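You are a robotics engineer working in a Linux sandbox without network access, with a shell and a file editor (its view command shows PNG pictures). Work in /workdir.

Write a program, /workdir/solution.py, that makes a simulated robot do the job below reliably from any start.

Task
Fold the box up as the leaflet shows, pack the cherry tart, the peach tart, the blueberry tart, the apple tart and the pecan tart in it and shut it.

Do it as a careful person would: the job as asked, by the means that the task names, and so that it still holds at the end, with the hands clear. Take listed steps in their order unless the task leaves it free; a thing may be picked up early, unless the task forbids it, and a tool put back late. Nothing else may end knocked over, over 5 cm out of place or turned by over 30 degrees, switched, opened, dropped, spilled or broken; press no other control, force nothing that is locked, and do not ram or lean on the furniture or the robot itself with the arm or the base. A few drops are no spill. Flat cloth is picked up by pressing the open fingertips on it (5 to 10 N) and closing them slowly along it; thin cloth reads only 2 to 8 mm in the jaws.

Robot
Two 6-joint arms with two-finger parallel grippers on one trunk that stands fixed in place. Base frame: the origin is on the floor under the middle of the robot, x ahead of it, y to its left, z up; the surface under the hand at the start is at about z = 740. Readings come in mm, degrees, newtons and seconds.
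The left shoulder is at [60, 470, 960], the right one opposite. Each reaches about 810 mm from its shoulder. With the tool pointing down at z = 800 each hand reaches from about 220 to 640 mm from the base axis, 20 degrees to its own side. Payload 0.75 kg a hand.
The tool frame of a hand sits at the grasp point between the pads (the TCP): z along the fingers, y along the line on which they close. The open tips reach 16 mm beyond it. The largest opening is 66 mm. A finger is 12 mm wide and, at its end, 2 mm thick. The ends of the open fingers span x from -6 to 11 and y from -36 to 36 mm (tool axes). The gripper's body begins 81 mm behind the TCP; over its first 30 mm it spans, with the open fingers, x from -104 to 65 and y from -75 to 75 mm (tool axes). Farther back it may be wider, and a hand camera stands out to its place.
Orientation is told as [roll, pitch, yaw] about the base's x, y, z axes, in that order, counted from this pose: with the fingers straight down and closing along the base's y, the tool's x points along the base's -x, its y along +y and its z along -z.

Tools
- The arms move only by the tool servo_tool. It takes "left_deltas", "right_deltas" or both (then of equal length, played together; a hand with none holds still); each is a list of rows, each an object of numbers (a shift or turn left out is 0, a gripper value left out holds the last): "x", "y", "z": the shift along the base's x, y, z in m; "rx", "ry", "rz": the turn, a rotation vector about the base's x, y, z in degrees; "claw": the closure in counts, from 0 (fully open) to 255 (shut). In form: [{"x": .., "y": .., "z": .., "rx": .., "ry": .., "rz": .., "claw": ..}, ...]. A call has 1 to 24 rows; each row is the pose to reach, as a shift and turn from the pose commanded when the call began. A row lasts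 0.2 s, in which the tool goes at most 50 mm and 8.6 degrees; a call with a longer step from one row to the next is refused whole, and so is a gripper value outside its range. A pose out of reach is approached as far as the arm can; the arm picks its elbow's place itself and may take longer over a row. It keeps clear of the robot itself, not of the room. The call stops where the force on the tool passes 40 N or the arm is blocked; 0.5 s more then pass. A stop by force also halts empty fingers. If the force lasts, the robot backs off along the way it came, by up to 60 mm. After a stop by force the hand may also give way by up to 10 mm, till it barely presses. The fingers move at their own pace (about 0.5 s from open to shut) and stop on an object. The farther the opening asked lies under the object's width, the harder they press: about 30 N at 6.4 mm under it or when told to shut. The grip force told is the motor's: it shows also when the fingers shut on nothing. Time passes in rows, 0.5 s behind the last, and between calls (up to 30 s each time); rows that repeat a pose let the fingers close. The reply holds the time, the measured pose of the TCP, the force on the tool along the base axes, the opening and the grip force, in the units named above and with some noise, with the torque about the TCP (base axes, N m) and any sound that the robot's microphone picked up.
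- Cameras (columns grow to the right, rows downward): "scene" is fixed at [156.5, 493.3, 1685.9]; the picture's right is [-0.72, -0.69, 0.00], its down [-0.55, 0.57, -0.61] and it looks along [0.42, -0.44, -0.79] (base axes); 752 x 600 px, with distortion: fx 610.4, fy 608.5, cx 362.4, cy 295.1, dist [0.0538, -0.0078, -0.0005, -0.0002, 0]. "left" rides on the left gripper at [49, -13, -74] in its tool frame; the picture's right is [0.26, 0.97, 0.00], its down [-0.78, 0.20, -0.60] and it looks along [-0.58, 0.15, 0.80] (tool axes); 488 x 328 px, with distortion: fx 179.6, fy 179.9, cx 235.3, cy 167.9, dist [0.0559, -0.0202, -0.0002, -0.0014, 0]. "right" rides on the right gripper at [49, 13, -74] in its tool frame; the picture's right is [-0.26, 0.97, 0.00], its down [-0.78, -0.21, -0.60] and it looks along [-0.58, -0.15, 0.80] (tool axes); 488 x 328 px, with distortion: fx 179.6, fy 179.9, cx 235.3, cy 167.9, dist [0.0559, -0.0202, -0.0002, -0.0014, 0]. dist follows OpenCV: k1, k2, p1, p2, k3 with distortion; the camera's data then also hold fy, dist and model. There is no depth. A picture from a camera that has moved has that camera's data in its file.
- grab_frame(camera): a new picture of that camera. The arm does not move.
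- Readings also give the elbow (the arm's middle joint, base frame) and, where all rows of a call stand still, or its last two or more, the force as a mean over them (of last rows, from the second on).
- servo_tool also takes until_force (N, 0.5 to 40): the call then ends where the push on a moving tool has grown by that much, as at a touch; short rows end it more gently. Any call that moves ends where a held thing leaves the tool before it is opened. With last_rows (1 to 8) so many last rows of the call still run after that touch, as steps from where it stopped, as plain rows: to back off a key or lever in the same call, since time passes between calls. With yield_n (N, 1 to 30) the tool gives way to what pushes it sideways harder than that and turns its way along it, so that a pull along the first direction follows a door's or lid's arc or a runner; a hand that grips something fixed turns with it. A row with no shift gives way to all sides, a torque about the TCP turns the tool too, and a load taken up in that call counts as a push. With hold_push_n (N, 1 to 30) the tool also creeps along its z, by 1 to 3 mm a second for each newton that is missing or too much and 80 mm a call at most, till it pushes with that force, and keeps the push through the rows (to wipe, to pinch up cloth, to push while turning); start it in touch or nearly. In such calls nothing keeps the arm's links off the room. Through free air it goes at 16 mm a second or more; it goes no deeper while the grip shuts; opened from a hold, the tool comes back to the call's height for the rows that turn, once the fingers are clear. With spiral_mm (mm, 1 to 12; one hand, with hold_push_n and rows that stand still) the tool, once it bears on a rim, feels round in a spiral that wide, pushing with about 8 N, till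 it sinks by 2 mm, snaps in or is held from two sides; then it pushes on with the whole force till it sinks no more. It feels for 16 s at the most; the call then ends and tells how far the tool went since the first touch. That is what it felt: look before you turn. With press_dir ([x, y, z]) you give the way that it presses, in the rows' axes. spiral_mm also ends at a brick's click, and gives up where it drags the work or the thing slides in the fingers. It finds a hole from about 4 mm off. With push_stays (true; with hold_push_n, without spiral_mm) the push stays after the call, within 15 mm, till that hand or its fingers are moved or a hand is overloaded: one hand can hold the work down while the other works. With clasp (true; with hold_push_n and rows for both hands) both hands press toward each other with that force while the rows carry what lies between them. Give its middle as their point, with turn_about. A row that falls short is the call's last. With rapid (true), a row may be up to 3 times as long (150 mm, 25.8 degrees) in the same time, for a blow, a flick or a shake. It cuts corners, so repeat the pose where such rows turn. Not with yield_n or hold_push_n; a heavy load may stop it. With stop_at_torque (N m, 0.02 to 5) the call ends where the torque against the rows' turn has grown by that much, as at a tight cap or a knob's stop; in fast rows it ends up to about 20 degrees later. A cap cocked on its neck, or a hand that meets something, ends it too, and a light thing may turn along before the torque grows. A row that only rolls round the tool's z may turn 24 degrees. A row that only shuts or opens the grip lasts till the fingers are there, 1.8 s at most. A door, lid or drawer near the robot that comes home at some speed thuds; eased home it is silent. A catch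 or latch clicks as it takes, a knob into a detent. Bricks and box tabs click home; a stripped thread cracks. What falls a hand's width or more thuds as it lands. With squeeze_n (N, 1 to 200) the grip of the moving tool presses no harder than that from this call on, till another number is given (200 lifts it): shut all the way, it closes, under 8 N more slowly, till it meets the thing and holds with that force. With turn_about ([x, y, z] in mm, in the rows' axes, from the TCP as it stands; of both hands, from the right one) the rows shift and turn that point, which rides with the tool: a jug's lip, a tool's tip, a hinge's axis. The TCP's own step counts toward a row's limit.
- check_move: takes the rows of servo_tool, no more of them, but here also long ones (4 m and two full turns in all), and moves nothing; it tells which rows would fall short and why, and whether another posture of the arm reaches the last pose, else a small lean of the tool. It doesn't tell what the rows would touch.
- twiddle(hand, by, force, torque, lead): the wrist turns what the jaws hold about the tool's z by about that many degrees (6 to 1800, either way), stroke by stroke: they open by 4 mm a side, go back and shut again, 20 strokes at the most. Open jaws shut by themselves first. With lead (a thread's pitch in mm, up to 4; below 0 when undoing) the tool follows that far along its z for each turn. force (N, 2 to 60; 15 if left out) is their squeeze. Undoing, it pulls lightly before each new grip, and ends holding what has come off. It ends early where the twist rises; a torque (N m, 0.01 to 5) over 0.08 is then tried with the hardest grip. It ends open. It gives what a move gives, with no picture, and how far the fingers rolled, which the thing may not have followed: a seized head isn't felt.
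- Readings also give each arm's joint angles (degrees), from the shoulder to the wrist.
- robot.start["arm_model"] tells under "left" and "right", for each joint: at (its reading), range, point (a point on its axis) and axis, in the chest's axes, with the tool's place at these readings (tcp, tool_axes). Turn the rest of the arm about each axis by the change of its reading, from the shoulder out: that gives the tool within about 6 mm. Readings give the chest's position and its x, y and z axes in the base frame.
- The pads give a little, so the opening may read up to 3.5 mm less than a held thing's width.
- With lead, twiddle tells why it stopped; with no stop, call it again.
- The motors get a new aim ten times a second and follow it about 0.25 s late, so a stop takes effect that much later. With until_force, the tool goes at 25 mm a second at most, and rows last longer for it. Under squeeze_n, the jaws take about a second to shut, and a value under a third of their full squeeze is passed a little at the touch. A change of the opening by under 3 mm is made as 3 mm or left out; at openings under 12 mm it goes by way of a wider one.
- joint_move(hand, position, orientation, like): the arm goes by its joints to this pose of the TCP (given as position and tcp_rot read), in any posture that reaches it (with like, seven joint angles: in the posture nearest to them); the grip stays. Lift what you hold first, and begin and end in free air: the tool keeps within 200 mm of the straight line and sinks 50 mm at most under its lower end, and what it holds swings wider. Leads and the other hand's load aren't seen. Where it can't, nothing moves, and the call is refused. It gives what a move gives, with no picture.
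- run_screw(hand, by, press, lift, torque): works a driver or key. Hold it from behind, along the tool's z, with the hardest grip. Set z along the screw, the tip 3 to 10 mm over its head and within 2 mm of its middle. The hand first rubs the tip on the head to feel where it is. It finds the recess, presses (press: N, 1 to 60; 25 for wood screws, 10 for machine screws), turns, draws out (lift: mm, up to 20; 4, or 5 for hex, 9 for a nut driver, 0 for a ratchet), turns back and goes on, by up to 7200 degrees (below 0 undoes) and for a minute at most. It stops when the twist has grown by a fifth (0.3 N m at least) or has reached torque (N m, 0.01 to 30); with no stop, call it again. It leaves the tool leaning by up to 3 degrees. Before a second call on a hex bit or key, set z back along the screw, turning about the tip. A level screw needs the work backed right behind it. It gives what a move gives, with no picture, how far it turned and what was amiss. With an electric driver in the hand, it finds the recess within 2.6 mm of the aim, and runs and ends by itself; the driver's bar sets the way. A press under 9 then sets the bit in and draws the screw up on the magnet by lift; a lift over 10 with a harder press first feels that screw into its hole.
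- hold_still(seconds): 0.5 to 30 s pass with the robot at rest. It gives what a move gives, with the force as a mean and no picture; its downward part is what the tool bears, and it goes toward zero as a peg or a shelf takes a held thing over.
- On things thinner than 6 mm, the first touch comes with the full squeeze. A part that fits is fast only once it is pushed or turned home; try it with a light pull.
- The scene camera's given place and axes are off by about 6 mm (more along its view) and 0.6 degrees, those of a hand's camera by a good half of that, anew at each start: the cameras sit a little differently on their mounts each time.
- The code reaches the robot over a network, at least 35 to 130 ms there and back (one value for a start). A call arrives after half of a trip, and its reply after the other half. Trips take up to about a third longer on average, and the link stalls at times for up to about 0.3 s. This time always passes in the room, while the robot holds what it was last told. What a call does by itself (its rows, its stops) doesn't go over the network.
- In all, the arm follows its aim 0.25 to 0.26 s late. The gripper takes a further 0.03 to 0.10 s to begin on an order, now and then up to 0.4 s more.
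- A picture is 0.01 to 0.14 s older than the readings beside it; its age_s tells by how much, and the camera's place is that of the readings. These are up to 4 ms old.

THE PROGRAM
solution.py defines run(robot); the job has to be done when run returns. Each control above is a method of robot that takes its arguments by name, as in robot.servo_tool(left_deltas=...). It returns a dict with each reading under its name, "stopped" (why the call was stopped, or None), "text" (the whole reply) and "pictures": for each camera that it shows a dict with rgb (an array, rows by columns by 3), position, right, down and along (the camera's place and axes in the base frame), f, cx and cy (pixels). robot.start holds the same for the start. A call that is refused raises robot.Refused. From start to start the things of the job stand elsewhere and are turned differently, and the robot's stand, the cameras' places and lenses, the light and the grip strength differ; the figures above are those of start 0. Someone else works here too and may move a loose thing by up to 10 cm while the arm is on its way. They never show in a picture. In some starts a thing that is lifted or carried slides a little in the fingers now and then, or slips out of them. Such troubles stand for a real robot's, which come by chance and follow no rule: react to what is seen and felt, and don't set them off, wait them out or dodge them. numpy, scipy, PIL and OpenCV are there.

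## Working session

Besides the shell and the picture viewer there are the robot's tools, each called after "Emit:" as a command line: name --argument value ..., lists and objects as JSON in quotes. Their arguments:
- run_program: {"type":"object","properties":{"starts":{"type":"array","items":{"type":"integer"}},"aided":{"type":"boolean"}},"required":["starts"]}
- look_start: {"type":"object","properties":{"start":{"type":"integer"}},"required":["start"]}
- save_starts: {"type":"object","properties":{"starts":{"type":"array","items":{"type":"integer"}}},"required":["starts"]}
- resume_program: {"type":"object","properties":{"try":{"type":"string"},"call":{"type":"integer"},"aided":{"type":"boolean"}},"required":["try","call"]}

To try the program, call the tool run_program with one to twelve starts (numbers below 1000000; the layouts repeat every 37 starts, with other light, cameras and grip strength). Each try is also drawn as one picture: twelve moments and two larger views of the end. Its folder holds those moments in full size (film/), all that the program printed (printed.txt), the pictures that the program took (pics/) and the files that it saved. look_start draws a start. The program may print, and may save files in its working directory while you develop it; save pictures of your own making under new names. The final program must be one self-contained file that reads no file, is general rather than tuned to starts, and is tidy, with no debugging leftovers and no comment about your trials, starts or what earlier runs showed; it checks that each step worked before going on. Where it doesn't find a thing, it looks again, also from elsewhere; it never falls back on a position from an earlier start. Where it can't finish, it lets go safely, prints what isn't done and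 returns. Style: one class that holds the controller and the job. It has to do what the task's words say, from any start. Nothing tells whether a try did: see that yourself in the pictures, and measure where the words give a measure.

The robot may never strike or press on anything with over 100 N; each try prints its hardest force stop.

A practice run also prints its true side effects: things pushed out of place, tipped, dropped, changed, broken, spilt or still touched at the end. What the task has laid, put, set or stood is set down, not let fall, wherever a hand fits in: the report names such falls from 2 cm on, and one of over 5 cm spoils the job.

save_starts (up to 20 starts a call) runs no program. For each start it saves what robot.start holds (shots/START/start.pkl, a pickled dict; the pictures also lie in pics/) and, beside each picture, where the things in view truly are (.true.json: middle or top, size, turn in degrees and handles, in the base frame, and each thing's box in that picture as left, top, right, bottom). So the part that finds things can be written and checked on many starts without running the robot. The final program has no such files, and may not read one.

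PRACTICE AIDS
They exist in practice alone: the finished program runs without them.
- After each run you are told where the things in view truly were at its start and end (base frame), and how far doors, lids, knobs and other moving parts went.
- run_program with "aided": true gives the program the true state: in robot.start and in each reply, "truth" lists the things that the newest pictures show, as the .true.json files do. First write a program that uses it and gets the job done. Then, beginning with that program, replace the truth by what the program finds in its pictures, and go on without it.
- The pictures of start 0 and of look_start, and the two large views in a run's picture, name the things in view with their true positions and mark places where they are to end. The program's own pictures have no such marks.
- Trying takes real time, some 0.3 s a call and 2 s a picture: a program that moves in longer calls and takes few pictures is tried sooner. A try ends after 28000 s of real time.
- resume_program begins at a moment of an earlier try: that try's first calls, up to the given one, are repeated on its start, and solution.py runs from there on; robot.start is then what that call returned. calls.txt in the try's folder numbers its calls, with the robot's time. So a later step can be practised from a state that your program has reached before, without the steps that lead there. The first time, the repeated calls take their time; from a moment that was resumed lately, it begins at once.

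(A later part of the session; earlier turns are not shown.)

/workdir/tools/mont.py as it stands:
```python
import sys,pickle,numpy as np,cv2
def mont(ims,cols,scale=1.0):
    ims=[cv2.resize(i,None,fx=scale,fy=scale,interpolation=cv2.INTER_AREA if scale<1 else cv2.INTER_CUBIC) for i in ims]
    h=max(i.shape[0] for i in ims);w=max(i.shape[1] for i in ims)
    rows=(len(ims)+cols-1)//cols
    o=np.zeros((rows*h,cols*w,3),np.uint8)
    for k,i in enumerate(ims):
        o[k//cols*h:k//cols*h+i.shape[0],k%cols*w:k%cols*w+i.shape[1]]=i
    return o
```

```bash
cd /workdir; ls; ls runs; cat dev/kin.py dev/vis.py dev/lib1.py dev/e2.py
```

```text
dev
pics
runs
shots
solution.py
start0
tools
v
003_start0
004_start16
005_start16
005_start22
006_start16
007_start16
008_start16
009_start16
010_start16
import numpy as np, cv2, pickle, time
from scipy.spatial.transform import Rotation as Rot
np.set_printoptions(precision=1,suppress=True,linewidth=200)
R0=np.diag([-1.,1,-1])
HANDS=('left','right')
SG={'left':1.0,'right':-1.0}
LO=np.array([-175,-104,2,-175,-105,-175.]);HI=np.array([175,70,178,175,126,175.])
def V(*a): return np.array(a,float)
def unit(v): v=np.asarray(v,float); return v/np.linalg.norm(v)
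def rx(a): a=np.radians(a);c,s=np.cos(a),np.sin(a); return np.array([[1,0,0],[0,c,-s],[0,s,c]])
def ry(a): a=np.radians(a);c,s=np.cos(a),np.sin(a); return np.array([[c,0,s],[0,1,0],[-s,0,c]])
def rz(a): a=np.radians(a);c,s=np.cos(a),np.sin(a); return np.array([[c,-s,0],[s,c,0],[0,0,1]])
def rv(v): return Rot.from_rotvec(v,degrees=True).as_matrix()
def vr(R): return Rot.from_matrix(R).as_rotvec(degrees=True)
def rpy(r,p,y): return rz(y)@ry(p)@rx(r)@R0
def torpy(R): return Rot.from_matrix(R@R0).as_euler('xyz',degrees=True)
def shoulder(h): return V(60,470*SG[h],960)
def fk(h,q,full=False):
    S=shoulder(h);R1=rz(-SG[h]*q[0]);R2=R1@ry(q[1]);E=S+R2@V(59.55,0,300)
    R3=R2@ry(q[2]);W=E+R3@V(0,0,300);R4=R3@rz(-SG[h]*q[3]);R5=R4@ry(q[4]);R=R5@rz(-SG[h]*q[5]);p=W+199.75*R[:,2]
    if full: return p,R,[S,S,E,W,W,W],[V(0,0,-SG[h]),R1[:,1],R1[:,1],-SG[h]*R3[:,2],R4[:,1],-SG[h]*R[:,2]]
    return p,R
def jac(h,q):
    p,R,P,A=fk(h,q,True)
    return np.array([np.r_[np.cross(a,p-c)*np.pi/180,a] for c,a in zip(P,A)]).T
def ik(h,p,R,flip=False):
    w=p-199.75*R[:,2]-shoulder(h);az=np.degrees(np.arctan2(w[1],w[0]));r=np.hypot(w[0],w[1]);d=np.hypot(r,w[2])
    L1=np.hypot(59.55,300);o=np.degrees(np.arctan2(59.55,300))
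    c=(d*d-L1*L1-9e4)/(600*L1)
    if c>1: return None
    e=np.arccos(c);q2=np.degrees(np.arctan2(r,w[2])-np.arctan2(300*np.sin(e),L1+300*c))-o;q4=np.degrees(e)+o
    M=(rz(az)@ry(q2+q4)).T@R;s=-1 if flip else 1
    return V(-SG[h]*az,q2,q4,-SG[h]*np.degrees(np.arctan2(s*M[1,2],s*M[0,2])),s*np.degrees(np.arccos(np.clip(M[2,2],-1,1))),-SG[h]*np.degrees(np.arctan2(s*M[2,1],-s*M[2,0])))
def margin(h,p,R):
    q=ik(h,p,R)
    return -99 if q is None else min((q-LO).min(),(HI-q).min())
def aim(az,tilt,roll=0):
    "fingers point toward azimuth az, tilted from straight down; roll about the fingers"
    return rz(az)@ry(-tilt)@R0@rz(roll)
def joints(r,h): return np.array(r[h+'_joint angles'])[[0,1,3,4,5,6]]

def tool(z,y):
    z=unit(z);y=np.asarray(y,float);y=unit(y-(y@z)*z);return np.c_[np.cross(y,z),y,z]
def droop(h,q):
    "steady joint error under gravity, and the half width of the friction band (degrees)"
    p,R,P,A=fk(h,q,True);lv=lambda j,pt:np.cross(pt-P[j],V(0,0,-1))@A[j]/1000
    t2=(lv(1,P[2])+lv(1,P[3])+lv(1,p))/1.3;t4=(lv(2,P[3])+lv(2,p))/.6
    return V(0,1.5*t2,.42*t4,.55*lv(3,p)/.2,.3*lv(4,p)/.2,0),V(.14,.40+.7*abs(t2),.38,.17,.18,.18)
def mirror(p): return [(-x,y) for x,y in p[::-1]]
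HALF=[(0,-196.8),(33.7,-196.8),(34.5,-199.8),(67,-199.8),(67.8,-196.8),(86,-196.8),(89.2,-151.5),(89.2,-145.5),(92.9,-145.5),(92.9,-96),(95.3,-94.2),(95.3,-152.2),(128.4,-152.2),(138,-133.2),(138,-94.2),(139.8,-94.2),(139.8,94.2),(138,94.2),(138,129.9),(128.2,149.6),(95,149.6),(95,94.2),(92,96),(92,146),(88,146),(88,152),(99,157.5),(110,168),(120,181),(127.5,196),(127.5,306.5),(88,320.7),(88,327.7),(82.6,327.7),(70.8,368.5),(0,368.5)]
OUTLINE=np.array(HALF[1:-1]+mirror(HALF[1:-1]))
SLOT=[(32,-91.2),(32,-86.9),(68.8,-86.9),(68.8,-91.2)]
def project(c,P,pose=None):
    pos,M=pose if pose is not None else campose(c)
    d=(P-pos)@M;z=np.maximum(d[...,2],1e-3);x=d[...,0]/z;y=d[...,1]/z
    k1,k2,p1,p2,k3=c['dist'];r2=np.minimum(x*x+y*y,3.2);g=1+k1*r2+k2*r2*r2+k3*r2**3
    return np.stack([c['f']*(x*g+2*p1*x*y+p2*(r2+2*x*x))+c['cx'],c['fy']*(y*g+p1*(r2+2*y*y)+2*p2*x*y)+c['cy']],-1)
def campose(c):
    M=np.array([c['right'],c['down'],c['along']],float).T;u,_,vt=np.linalg.svd(M)
    return np.array(c['position'],float),u@vt
def samples(polys,step,trim=1.0):
    P=[];N=[]
    for poly in polys:
        poly=np.array(poly,float)
        for a,b in zip(poly,np.roll(poly,-1,0)):
            L=np.linalg.norm(b-a)
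            if L<4: continue
            t=(b-a)/L;n=max(1,int((L-2*trim)/step))
            for s in trim+(np.arange(n)+.5)*(L-2*trim)/n: P.append(a+t*s);N.append((t[1],-t[0]))
    return np.array(P),np.array(N)
FP,FN=samples([OUTLINE,SLOT,mirror(SLOT)],4)
def bil(img,uv): 
    sh=uv.shape[:-1];uv=uv.reshape(sh[0],-1,2).astype(np.float32)
    return cv2.remap(img,uv[...,0],uv[...,1],cv2.INTER_LINEAR,borderMode=cv2.BORDER_REPLICATE).reshape(sh+img.shape[2:])
def fit_flat(c,cen,yaw,pose=None,ranges=(30,20,12,8,5,3,2,2),prior=(15,5)):
    "camera pose from the flat blank"
    rgb=c['rgb'].astype(np.float32);H,W=rgb.shape[:2]
    g=cv2.GaussianBlur(rgb[...,2],(0,0),0.7);hi=np.percentile(g,92)
    dark=cv2.morphologyEx((rgb.max(2)<hi*.33).astype(np.uint8),cv2.MORPH_OPEN,np.ones((7,7)));dark=cv2.dilate(dark,np.ones((5,5))).astype(np.float32)
    Rb=rz(yaw);P=np.c_[FP,np.zeros(len(FP))]@Rb.T+V(cen[0],cen[1],742.8);N=np.c_[FN,np.zeros(len(FP))]@Rb.T;T=np.cross([0,0,1],N)
    p0,M0=pose if pose is not None else campose(c);x=np.zeros(6);piv=p0+M0[:,2]*100
    def mk(x): R=rv(x[3:]);return piv+R@(p0-piv)+x[:3],R@M0
    for rg in ranges:
        ps=mk(x);uv=project(c,P,ps);t=project(c,P+T,ps)-uv;t/=np.linalg.norm(t,axis=1)[:,None]+1e-9
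        n=np.c_[t[:,1],-t[:,0]];n*=np.sign(np.sum(n*(project(c,P+N,ps)-uv),1))[:,None]
        ok=((P-ps[0])@ps[1][:,2]>20)&(uv[:,0]>3)&(uv[:,0]<W-4)&(uv[:,1]>3)&(uv[:,1]<H-4)
        s=np.arange(-rg-1,rg+1.01,.5);Q=uv[:,None]+n[:,None]*s[None,:,None];pr=bil(g,Q);dk=bil(dark,Q)
        d=(pr[:,:-4]-pr[:,4:])*(dk[:,2:-2]<.01)*(pr[:,:-4]>hi*.6);sc=d*np.exp(-.5*(s[2:-2]/(rg*1.2))**2)
        k=np.clip(sc.argmax(1),1,d.shape[1]-2);i=np.arange(len(k));a,b,e=d[i,k-1],d[i,k],d[i,k+1]
        off=s[2:-2][k]+.5*np.clip(.5*(a-e)/np.minimum(a-2*b+e,-1e-3),-1,1);ok&=b>hi*.13
        tg=uv+n*off[:,None];w0=ok*1.0
        for it in range(3):
            f=lambda x:np.sum((project(c,P,mk(x))-tg)*n,1)
            r=f(x);J=np.array([(f(x+np.eye(6)[j]*.01)-r)/.01 for j in range(6)]).T
            sg=max(.5,rg/4);w=w0/(1+(r/sg)**2)/sg**2/4;Pr=np.diag([1/prior[0]**2]*3+[1/prior[1]**2]*3)
            A=J.T@(J*w[:,None])+Pr;x=x-np.linalg.solve(A,J.T@(w*r)+Pr@x)
    r=f(x);return mk(x),dict(n=int((ok&(abs(r)<1)).sum()),rms=float(np.sqrt(np.mean(r[ok]**2))) if ok.any() else 9,sd=np.sqrt(np.diag(np.linalg.inv(A))),r=r,ok=ok,uv=project(c,P,mk(x)))
MOUNT={'left':(V(48.7,-12.8,-74),rv([-31.17,-23.97,72.47])),'right':(V(48.7,12.8,-74),rv([-25.70,-33.37,100.81]))}
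def rays(c,uv,pose=None):
    pos,M=pose if pose is not None else campose(c)
    K=np.array([[c['f'],0,c['cx']],[0,c['fy'],c['cy']],[0,0,1.]])
    xy=cv2.undistortPointsIter(np.asarray(uv,float).reshape(-1,1,2),K,np.array(c['dist'],float),None,None,(3,30,1e-9)).reshape(-1,2)
    return pos,np.c_[xy,np.ones(len(xy))]@M.T
import builtins
OUT=open('out.txt','w')
def print(*a,**k): builtins.print(*a,**k,file=OUT,flush=True)
TIP=V(3,0,16)
KJ=V(.75,4.6,3.96,1.36,.65,.18)
def tipy(y): return V(3,y,16)
def claw(op): return float(np.clip(255*(1-op/66),0,255))
class B:
    def __init__(s,robot,dq=None):
        s.r=robot;s.last=robot.start;s.log=[];s.dq=dq or {h:np.zeros(6) for h in HANDS}
        s.qd={h:joints(s.last,h) for h in HANDS};s.sg={h:np.zeros(6) for h in HANDS};s.trim={h:np.zeros(6) for h in HANDS}
        s.cmd={h:fk(h,s.qd[h]-droop(h,s.qd[h])[0]) for h in HANDS};s.goal={h:s.pose(h) for h in HANDS}
        s.o=V(0,0,740);s.Q=np.eye(3);s.th={};s.F={h:np.zeros(3) for h in HANDS};s.Fpt={h:TIP for h in HANDS}
    def setbox(s,x,y,yaw): s.o=V(x,y,740);s.Q=rz(yaw)
    def pose(s,h): return fk(h,joints(s.last,h)+s.dq[h])
    def W(s,p,R,pt=TIP): "box-frame place of tool point -> TCP pose"; R=s.Q@R;return s.o+s.Q@V(*p)-R@pt,R
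    def where(s,h,pt=TIP): p,R=s.pose(h);return s.Q.T@(p+R@pt-s.o)
    def rec(s,kind,r):
        if 'time_s' in r: s.last=r
        s.log.append(dict(kind=kind,cmd=dict(s.cmd),goal=dict(s.goal),r={k:v for k,v in s.last.items() if k not in('pictures',)},pics=r.get('pictures',{}),truth=r.get('truth')))
        if 'sound' in r.get('text','') or 'click' in r.get('text',''): print('   SOUND',[l for l in r['text'].split('\n') if 'sound' in l or 'click' in l])
        return r
    def save(s): pickle.dump(s.log,open('log.pkl','wb'))
    def sync(s,h,pose):
        q=ik(h,*pose)-s.dq[h];p,R=fk(h,q-droop(h,q)[0])
        r=s.r.joint_move(hand=h,position=[float(x) for x in p],orientation=[float(x) for x in torpy(R)],like=[float(x) for x in np.insert(q,2,0)])
        s.cmd[h]=(p,R);s.qd[h]=q;s.sg[h][:]=0;s.goal[h]=pose;s.rec('jm',r)
    def pic(s,c='scene',tag=''):
        r=s.rec('pic',s.r.grab_frame(camera=c));o=[]
        for t in r.get('truth') or []:
            if t['name']=='box': o.insert(0,f"box {t['centre']} yaw {t['yaw']} tilt {t['tilt']}");s.th['box']=t
            if 'now' in t:
                s.th[t['name']]=t
                if abs(t['now'])>.5: o.append(f"{t['name'][4:]}={t['now']:.0f}")
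        print(f'  [{len(s.log)} {c} {tag}]',', '.join(o));return r
    def command(s,h,p,R):
        q=ik(h,p,R)
        if q is None or (q<LO+.5).any() or (q>HI-.5).any(): s.save();raise RuntimeError(f'reach {h} {p} {q}')
        q=q-s.dq[h];s.sg[h]=np.clip(s.sg[h]+(q-s.qd[h])/.12,-1,1);s.qd[h]=q;sag,f=droop(h,q)
        J=jac(h,q);F=s.F[h];tau=J.T@np.r_[F*180/np.pi/1000,np.cross(R@s.Fpt[h],F)/1000]
        return fk(h,q-sag+f*s.sg[h]+s.trim[h]+tau/KJ)
    def path(s,paths,op={},pt=TIP,quiet=False,F={},**kw):
        n=max(len(v) for v in paths.values());F0=dict(s.F)
        for a in range(0,n,24):
            args={};end={}
            for h,v in paths.items():
                p0,Rc=s.cmd[h];rows=[]
                for i in range(a,min(n,a+24)):
                    w=v[min(i,len(v)-1)];s.Fpt[h]=pt
                    if h in F: s.F[h]=s.Q@V(*F[h][min(i,len(v)-1)]) if np.ndim(F[h])==2 else F0[h]+(s.Q@V(*F[h])-F0[h])*min(1,(i+1)/len(v))
                    p,R=s.command(h,*w[:2]);d=(p-p0)/1000;r=vr(R@Rc.T);s.goal[h]=w[:2]
                    row=dict(x=d[0],y=d[1],z=d[2],rx=r[0],ry=r[1],rz=r[2])
                    if h in op: row['claw']=claw(op[h])
                    if len(w)>2: row['claw']=claw(w[2])
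                    rows.append({k:float(x) for k,x in row.items()})
                args[h+'_deltas']=rows;end[h]=(p,R)
            r=s.r.servo_tool(**args,**kw);s.last=r
            for h in paths: s.cmd[h]=fk(h,joints(r,h)-droop(h,joints(r,h))[0]) if r['stopped'] else end[h]
            s.rec('move',r)
            if r['stopped']: break
        if not quiet:
            for h in paths: s.show(h,pt)
        return r
    def line(s,a,b,step=28,astep=5.5,pt=TIP):
        r=vr(b[1]@a[1].T);pa=a[0]+a[1]@pt;pb=b[0]+b[1]@pt
        n=int(max(1,np.ceil(np.linalg.norm(pb-pa)/step),np.ceil(np.linalg.norm(r)/astep)));o=[]
        for i in range(1,n+1): R=rv(r*i/n)@a[1];o.append((pa+(pb-pa)*i/n-R@pt,R))
        return o
    def poly(s,h,poses,step=28,pt=TIP):
        o=[];a=s.goal[h]
        for w in poses: o+=s.line(a,w,step,pt=pt);a=w
        return o
    def go(s,h,pts,R=None,pt=TIP,step=28,op=None,quiet=False,F=None,n=0,**kw):
        "move a tool point through box-frame places"
        if np.ndim(pts[0])==0: pts=[pts]
        R=s.Q.T@s.goal[h][1] if R is None else R
        rows=s.poly(h,[s.W(p,R,pt) for p in pts],step,pt);rows+=[rows[-1]]*(n-len(rows))
        return s.path({h:rows},{} if op is None else {h:op},pt,quiet,{} if F is None else {h:F},**kw)
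    def show(s,h,pt=TIP):
        L=s.last;p,R=s.goal[h];g=s.Q.T@(p+R@pt-s.o)
        print(f"#{len(s.log)} t={L['time_s']} {h} goal",g,'err',s.where(h,pt)-g,'F',s.Q.T@V(*L[h+'_force']),'op',L[h+'_opening'],L[h+'_grasp_force'],L['stopped'] or '')
DQ16={'left':V(.05,.07,-.29,-.05,.7,5.51),'right':V(.25,.41,-.74,-.65,.05,7.14)}
def wrap(f):
    def run(robot):
        b=B(robot,DQ16)
        try: f(b)
        except Exception:
            import traceback;print(traceback.format_exc())
        b.save()
    return run

def best(b,h,p,R,pt):
    "R or its half turn, whichever the arm reaches more easily; returns (R, pt)"
    o=[(R,pt),(R@rz(180),V(pt[0],-pt[1],pt[2]))]
    return max(o,key=lambda a:(lambda q:-999 if q is None else -abs(q[5]))(ik(h,*b.W(p,*a))))
def sd(a): return np.sin(np.radians(a))
def cd(a): return np.cos(np.radians(a))
def low(R,y):
    "lowest corner of the tip of the finger whose inner face is at y, as (tool point on inner edge, height of it at touch)"
    c=[V(x,y+np.sign(y)*t,16) for x in (-2,8) for t in (0,2)];z=[(R@p)[2] for p in c];k=int(np.argmin(z))
    p=V(c[k][0] if abs(R[2,0])>.08 else 3,y,16);return p,(R@p)[2]-z[k]
PIV={'left side':(-91.5,0),'right side':(91.5,0),'front wall':(0,-96.5),'back wall':(0,96.5)}
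def refit(b,r):
    T={t['name'][4:]:t for t in r.get('truth') or []};A=[];Bq=[]
    if '' in T: A.append((0,0));Bq.append(T['']['centre'][:2])
    for n,p in PIV.items():
        if n in T: A.append(p);Bq.append(T[n]['pivot'][:2])
    if len(A)<2: return
    A=np.array(A,float);Bq=np.array(Bq);a=A-A.mean(0);c=Bq-Bq.mean(0)
    yaw=np.degrees(np.arctan2((a[:,0]*c[:,1]-a[:,1]*c[:,0]).sum(),(a*c).sum()));o=Bq.mean(0)-rz(yaw)[:2,:2]@A.mean(0);b.setbox(o[0],o[1],yaw)
@wrap
def run(b):
    b.setbox(349.5,18.5,176.2);Y=-80
    b.sync('left',b.W((-146,Y,100),tool((.2,.45,-.87),(-1,0,0)),tipy(33)))
    Rr=tool((-.3,-.4,-.87),(1,-.75,0));H=(55,-40)
    b.sync('right',b.W((*H,150),Rr))
    b.go('right',(*H,20),op=66,quiet=True);b.go('right',(*H,5),step=5,quiet=True);b.go('right',(*H,5),F=(0,0,-20),n=4)
    for al,be,Fx,Fz in ((0,8,2,3),(0,8,4,3),(10,15,2,3),(10,15,4,3),(20,25,2,3),(20,25,4,6),(12,25,2,6),(30,35,3,3),(-10,5,3,3),(5,35,3,3)):
        print('==',al,be,Fx,Fz)
        R=tool((np.tan(np.radians(al)),np.tan(np.radians(be)),-1),(-1,0,0));P,z0=low(R,33)
        b.go('left',(-144,Y,14),R,P,quiet=True);b.go('left',(-143,Y,z0),pt=P,step=3,F=(0,0,-Fz),quiet=True)
        b.go('left',(-139.8,Y,z0),pt=P,F=(Fx,0,-Fz),n=4)
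        b.go('left',(-139.5,Y,z0+7),pt=P,step=1.5,F=(Fx,0,0));refit(b,b.pic('left'))
        b.go('left',(-150,Y,14),pt=P,F=(0,0,0),quiet=True,step=6);refit(b,b.pic('left','released'))
```

Emit:
run_program --starts '[16]' --aided true

```text
start 16: the program ran to its end; ended at 83 s after 75 calls; force stops 0; side effects: tart box is still touched; picture: runs/011_start16/film.png
truly, at the start (base frame, mm): box middle [349.0, 18.0, 741.0], turned 176.0 degrees; cherry tart middle [596.0, -591.0, 760.0], turned 21.0 degrees; box inside top [349.0, 17.0, 743.0], turned 176.0 degrees; peach tart middle [568.0, -506.0, 760.0], turned 61.0 degrees; blueberry tart middle [531.0, -424.0, 760.0], turned 101.0 degrees; apple tart middle [508.0, 412.0, 760.0], turned 141.0 degrees; pecan tart middle [471.0, 499.0, 760.0], turned -179.0 degrees; box front wall middle [357.0, 139.0, 741.0], turned to -0.0 degrees (shut 90.0, open 0.0); box wall top middle [359.0, 166.0, 741.0], turned to -0.0 degrees (shut 90.0, open 0.0); box inner wall middle [361.0, 193.0, 741.0], turned to 0.0 degrees (shut 90.0, open 0.0); box right front ear middle [242.0, 149.0, 741.0], turned to -0.0 degrees (shut 90.0, open 0.0); box right side middle [233.0, 26.0, 741.0], turned to 0.0 degrees (shut 90.0, open 0.0); box left front ear middle [472.0, 133.0, 741.0], turned to -0.0 degrees (shut 90.0, open 0.0); box left side middle [464.0, 10.0, 741.0], turned to 0.0 degrees (shut 90.0, open 0.0); box back wall middle [340.0, -102.0, 741.0], turned to -0.0 degrees (shut 90.0, open 0.0); box lid flap middle [325.0, -328.0, 741.0], turned to 0.0 degrees (shut 90.0, open 0.0)
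truly, at the end (base frame, mm): box middle [347.0, 18.0, 741.0], turned 176.0 degrees; cherry tart middle [596.0, -591.0, 760.0], turned 21.0 degrees; box inside top [346.0, 16.0, 743.0], turned 176.0 degrees; peach tart middle [568.0, -506.0, 760.0], turned 61.0 degrees; blueberry tart middle [531.0, -424.0, 760.0], turned 101.0 degrees; apple tart middle [508.0, 412.0, 760.0], turned 141.0 degrees; pecan tart middle [471.0, 499.0, 760.0], turned -179.0 degrees; box left front ear middle [470.0, 132.0, 742.0], turned to 0.0 degrees (shut 90.0, open 0.0); box right side middle [231.0, 25.0, 742.0], turned to 0.1 degrees (shut 90.0, open 0.0); box left side middle [462.0, 10.0, 742.0], turned to 0.3 degrees (shut 90.0, open 0.0); box right front ear middle [239.0, 147.0, 742.0], turned to 0.0 degrees (shut 90.0, open 0.0); box front wall middle [354.0, 138.0, 742.0], turned to 0.0 degrees (shut 90.0, open 0.0); box wall top middle [356.0, 165.0, 742.0], turned to -0.0 degrees (shut 90.0, open 0.0); box inner wall middle [358.0, 192.0, 742.0], turned to -0.0 degrees (shut 90.0, open 0.0); box right back ear middle [224.0, -95.0, 742.0], turned to 0.0 degrees (shut 90.0, open 0.0); box back wall middle [339.0, -103.0, 741.0], turned to 0.0 degrees (shut 90.0, open 0.0)
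truly, parts that move: box front wall turns from 90 (shut) to 0 (open) degrees: -0 at the start, -0 to -0 on the way, 0 at the end; box wall top turns from 90 (shut) to 0 (open) degrees: -0 at the start, -0 to -0 on the way, -0 at the end; box inner wall turns from 90 (shut) to 0 (open) degrees: 0 at the start, 0 to 0 on the way, -0 at the end; box right front ear turns from 90 (shut) to 0 (open) degrees: -0 at the start, -0 to -0 on the way, 0 at the end; box right side turns from 90 (shut) to 0 (open) degrees: 0 at the start, 0 to 0.1 on the way, 0.1 at the end; box left front ear turns from 90 (shut) to 0 (open) degrees: -0 at the start, -0 to -0 on the way, 0 at the end; box left side turns from 90 (shut) to 0 (open) degrees: 0 at the start, 0 to 5.9 on the way, 0.3 at the end; box back wall turns from 90 (shut) to 0 (open) degrees: -0 at the start, -0 to -0 on the way, 0 at the end
```

```bash
cd /workdir; cat $(ls -d runs/*|tail -1)/out.txt; cat tools/pv.py tools/dry.py tools/cam.py
```

```text
#5 t=8.5 right goal [ 55. -40.   5.] err [ 0.9 -0.3  1.2] F [ -1.3 -11.7  18.3] op 66.0 0.0 
== 0 8 2 3
#8 t=13.1 left goal [-139.8  -80.     0. ] err [1.2 0.5 2.8] F [-10.5   4.1   2. ] op 65.8 0.1 
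#9 t=14.8 left goal [-139.5  -80.     7. ] err [ 9.5  3.9 -3. ] F [-0.9  0.7 -2.4] op 66.0 0.0 
  [10 left ] box [349.0, 19.0, 741.0] yaw 176.0 tilt 0
  [12 left released] box [349.0, 19.0, 741.0] yaw 176.0 tilt 0
== 0 8 4 3
#15 t=20.2 left goal [-139.8  -80.     0. ] err [7.  6.2 3.1] F [-9.4  3.   3.3] op 66.0 0.1 
#16 t=21.9 left goal [-139.5  -80.     7. ] err [15.9 10.5 -3.2] F [-8.5  5.7 -2.5] op 66.0 0.1 
  [17 left ] box [349.0, 18.0, 741.0] yaw 176.0 tilt 0
  [19 left released] box [349.0, 18.0, 741.0] yaw 176.0 tilt 0
== 10 15 2 3
#22 t=27.6 left goal [-139.8  -80.     0.3] err [1.6 1.1 0.5] F [-9.7  2.  -2.3] op 66.0 0.0 
#23 t=29.2 left goal [-139.5  -80.     7.3] err [10.2  4.8 -3. ] F [-5.5  2.9 -3.4] op 66.0 0.1 
  [24 left ] box [349.0, 18.0, 741.0] yaw 176.0 tilt 0
  [26 left released] box [348.0, 18.0, 741.0] yaw 176.0 tilt 0
== 10 15 4 3
#29 t=34.8 left goal [-139.8  -80.     0.3] err [1.6 0.9 0.7] F [-20.7   5.6  -1.7] op 66.0 0.8 
#30 t=36.4 left goal [-139.5  -80.     7.3] err [ 2.8  0.7 -0.6] F [-18.2   4.4  -4.1] op 66.0 0.2 
  [31 left ] box [348.0, 18.0, 742.0] yaw 176.0 tilt 0, left side=4
  [33 left released] box [348.0, 18.0, 741.0] yaw 176.0 tilt 0
== 20 25 2 3
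#36 t=42.0 left goal [-139.8  -80.     0.6] err [ 1.6 -0.3  1.1] F [-14.9   3.4  -1.9] op 66.0 0.2 
#37 t=43.7 left goal [-139.5  -80.     7.6] err [ 1.9 -0.9 -2.7] F [-13.2   2.4  -4.8] op 66.0 0.4 
  [38 left ] box [347.0, 18.0, 742.0] yaw 176.0 tilt 0, left side=5
  [40 left released] box [347.0, 18.0, 741.0] yaw 176.0 tilt 0
== 20 25 4 6
#43 t=49.0 left goal [-139.8  -80.     0.6] err [1.9 1.5 1. ] F [-22.6   3.8  -0.2] op 66.0 0.1 
#44 t=50.6 left goal [-139.5  -80.     7.6] err [18.2 12.3 -2.8] F [-9.8  4.2 -3.5] op 66.0 0.0 
  [45 left ] box [347.0, 18.0, 741.0] yaw 176.0 tilt 0
  [47 left released] box [347.0, 18.0, 741.0] yaw 176.0 tilt 0
== 12 25 2 6
#50 t=56.0 left goal [-139.8  -80.     0.3] err [ 1.  -1.4  0.3] F [-12.4   2.7   3.6] op 66.0 0.1 
#51 t=57.6 left goal [-139.5  -80.     7.3] err [ 1.8 -1.2 -2. ] F [-14.    3.8  -4.9] op 66.0 0.4 
  [52 left ] box [347.0, 18.0, 742.0] yaw 176.0 tilt 0, left side=5
  [54 left released] box [347.0, 18.0, 741.0] yaw 176.0 tilt 0
== 30 35 3 3
#57 t=63.5 left goal [-139.8  -80.     0.7] err [ 1.4 -0.7  2.3] F [-3.9 -2.1 -2.5] op 66.0 0.1 
#58 t=65.1 left goal [-139.5  -80.     7.7] err [ 2.   0.  -1.2] F [-16.5   3.5  -5.2] op 66.0 0.2 
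  [59 left ] box [347.0, 18.0, 742.0] yaw 176.0 tilt 0, left side=6
  [61 left released] box [347.0, 18.0, 741.0] yaw 176.0 tilt 0
== -10 5 3 3
#64 t=72.1 left goal [-139.8  -80.     0. ] err [-3.8  0.4 15.3] F [-11.5  -0.1   9. ] op 64.2 0.1 
#65 t=73.7 left goal [-139.5  -80.     7. ] err [9.1 9.2 7.9] F [-0.9  0.4  1. ] op 66.0 0.1 
  [66 left ] box [347.0, 18.0, 741.0] yaw 176.0 tilt 0
  [68 left released] box [347.0, 18.0, 741.0] yaw 176.0 tilt 0
== 5 35 3 3
#71 t=80.2 left goal [-139.8  -80.     0.1] err [ 0.9 -0.5  0.7] F [-12.1   1.3  -1.5] op 66.0 0.2 
#72 t=81.8 left goal [-139.5  -80.     7.1] err [ 1.2 -0.3 -1.1] F [-13.9   1.4  -5.7] op 66.0 0.3 
  [73 left ] box [347.0, 18.0, 742.0] yaw 176.0 tilt 0, left side=6
  [75 left released] box [347.0, 18.0, 741.0] yaw 176.0 tilt 0
import sys,glob,cv2,pickle,os;sys.path.insert(0,'tools')
from mont import mont
# usage: pv.py n1 n2 ... [r=run] [s=scale] [c=cols] [crop=x,y,w,h]
a=sys.argv[1:];kw=dict(x.split('=') for x in a if '=' in x);a=[x for x in a if '=' not in x]
run=sorted(glob.glob('runs/'+kw.get('r','')+'*'))[-1]
if os.path.exists('v/a.png'): os.remove('v/a.png')
L=pickle.load(open(run+'/log.pkl','rb'));ims=[]
if not a: a=[str(i+1) for i,e in enumerate(L) if e['pics'] and kw.get('cam','') in list(e['pics'])[0]]
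for n in a:
    (k,c),=L[int(n)-1]['pics'].items();im=c['rgb'][:,:,::-1].copy()
    if k=='scene':
        if 'crop' in kw: x,y,w,h=map(int,kw['crop'].split(','));im=im[y:y+h,x:x+w]
        im=cv2.resize(im,None,fx=328/im.shape[0],fy=328/im.shape[0],interpolation=cv2.INTER_CUBIC if im.shape[0]<328 else cv2.INTER_AREA)
    else: im=cv2.rotate(im,cv2.ROTATE_180)
    cv2.putText(im,n,(5,20),0,.6,(0,0,255),2);ims.append(im)
cv2.imwrite('v/a.png',mont(ims,int(kw.get('c',3)),float(kw.get('s',1))))
"dry run of solution.py on an ideal robot: reach, row limits, clearances"
import sys,pickle,os,numpy as np
src=open('/workdir/solution.py').read();st=int(sys.argv[1]) if len(sys.argv)>1 else 16
start=pickle.load(open(f'/workdir/shots/{st}/start.pkl','rb'))
os.makedirs('/tmp/dry',exist_ok=True);os.chdir('/tmp/dry');G={};exec(compile(src,'solution.py','exec'),G)
exec(open('/workdir/dev/kin.py').read())
from scipy.spatial import cKDTree
def boxpts(lo,hi,d=12):
    ax=[np.linspace(a,b,max(2,int((b-a)/d)+2)) for a,b in zip(lo,hi)];P=np.stack(np.meshgrid(*ax),-1).reshape(-1,3)
    return P[((P==lo)|(P==hi)).any(1)]
def hand(h,op):
    P=[boxpts((-32,-75,-115),(32,75,-78)),boxpts((-25,-25,-200),(25,25,-115)),boxpts((-112,-25,-125),(-60,25,-80)),boxpts((-60,-15,-140),(-25,15,-110)),boxpts((38,-12-13*SG[h],-95),(65,12-13*SG[h],-72))]
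    for s in (-1,1):
        for t in np.linspace(0,1,14):
            for x in (-2-16*t,3,8+20*t):
                for y in (0,2+26*t): P.append([[x,s*(op/2+y),16-75*t]])
    return np.vstack(P)
class Mock:
    Refused=RuntimeError
    def __init__(s):
        s.start=start;s.c={h:fk(h,joints(start,h)) for h in HANDS};s.op={h:66 for h in HANDS};s.t=0;s.n=0
    def rep(s):
        r=dict(stopped=None,text='',time_s=round(s.t,1),pictures={},truth=[])
        for h in HANDS:
            q=ik(h,*s.c[h]);q=q+droop(h,q)[0];p,R=fk(h,q)
            r.update({h+'_joint angles':list(np.insert(q,2,0)),h+'_position':list(p),h+'_tcp_rot':list(torpy(R)),h+'_force':[0,0,0],h+'_opening':s.op[h],h+'_grasp_force':0})
        return r
    def chk(s):
        W={}
        for h in HANDS:
            p,R=s.c[h];q=ik(h,p,R)
            if q is None or margin(h,p,R)<0: print(s.n,'UNREACHABLE',h,q);return
            _,_,P,_=fk(h,q,True);W[h]=np.vstack([hand(h,s.op[h])@R.T+p,np.linspace(P[2],P[3],20)])
            loc=hand(h,s.op[h]);z=(loc@R.T+p)[loc[:,2]<-50,2].min()-740
            s.worst['z'+h[0]]=min(s.worst.get('z'+h[0],999),round(z));s.worst['m'+h[0]]=min(s.worst.get('m'+h[0],999),round(margin(h,p,R)))
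        s.worst['gap']=min(s.worst.get('gap',999),round(cKDTree(W['left']).query(W['right'])[0].min()))
    def done(s):
        w=s.worst
        if w and (w['gap']<25 or min(w['zl'],w['zr'])<5 or min(w['ml'],w['mr'])<2): print(s.n,w)
        return s.rep()
    def joint_move(s,hand,position,orientation,like=None):
        s.n+=1;s.worst={};s.c[hand]=(V(*position),rpy(*orientation));s.chk();s.t+=2;print(s.n,'jm',hand,ik(hand,*s.c[hand]));return s.done()
    def servo_tool(s,left_deltas=None,right_deltas=None,**kw):
        s.n+=1;s.worst={};c0=dict(s.c);D={h:d for h,d in (('left',left_deltas),('right',right_deltas)) if d}
        for i in range(len(list(D.values())[0])):
            for h,d in D.items():
                g=lambda *k:V(*[d[i].get(x,0) for x in k]);new=(c0[h][0]+1000*g('x','y','z'),rv(g('rx','ry','rz'))@c0[h][1])
                if np.linalg.norm(new[0]-s.c[h][0])>50 or np.linalg.norm(vr(new[1]@s.c[h][1].T))>8.6: print(s.n,'ROW TOO LONG',h,i)
                s.c[h]=new
                if 'claw' in d[i]: s.op[h]=66*(1-d[i]['claw']/255)
            s.chk();s.t+=.2
        s.t+=.6;return s.done()
    def hold_still(s,seconds): s.n+=1;s.t+=seconds;return s.rep()
    def grab_frame(s,camera): s.n+=1;return dict(pictures={},truth=[],text='')
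m=Mock();G['run'](m);print('calls',m.n,'time',round(m.t))
if os.path.exists('out.txt'):
    t=open('out.txt').read()
    if 'Traceback' in t: print(t[t.index('Traceback'):][-500:])
import numpy as np,cv2,json,pickle
def proj(c,P):
    P=np.asarray(P,float); d=P-np.array(c['position'])
    z=d@np.array(c['along']); x=d@np.array(c['right'])/z; y=d@np.array(c['down'])/z
    k1,k2,p1,p2,k3=c['dist']; r2=x*x+y*y; g=1+k1*r2+k2*r2*r2+k3*r2**3
    xd=x*g+2*p1*x*y+p2*(r2+2*x*x); yd=y*g+p1*(r2+2*y*y)+2*p2*x*y
    return np.stack([c['f']*xd+c['cx'],c['fy']*yd+c['cy']],-1)
def truth(s):
    th={}
    for c in ['scene','left','right']:
        for t in json.load(open(f'shots/{s}/pics/000_{c}.true.json'))['things']: th[t['name']]=t
    return th
def start(s): return pickle.load(open(f'shots/{s}/start.pkl','rb'))
def rect(c,cen,yaw,xr,yr,res,z=743,img=None):
    a=np.radians(yaw); xs=np.arange(xr[0],xr[1],res); ys=np.arange(yr[0],yr[1],res)
    X,Y=np.meshgrid(xs,ys,indexing='ij')
    P=np.stack([cen[0]+X*np.cos(a)-Y*np.sin(a),cen[1]+X*np.sin(a)+Y*np.cos(a),np.full_like(X,z)],-1)
    uv=proj(c,P).astype(np.float32)
    return cv2.remap(c['rgb'] if img is None else img,uv[...,0],uv[...,1],cv2.INTER_CUBIC)
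```

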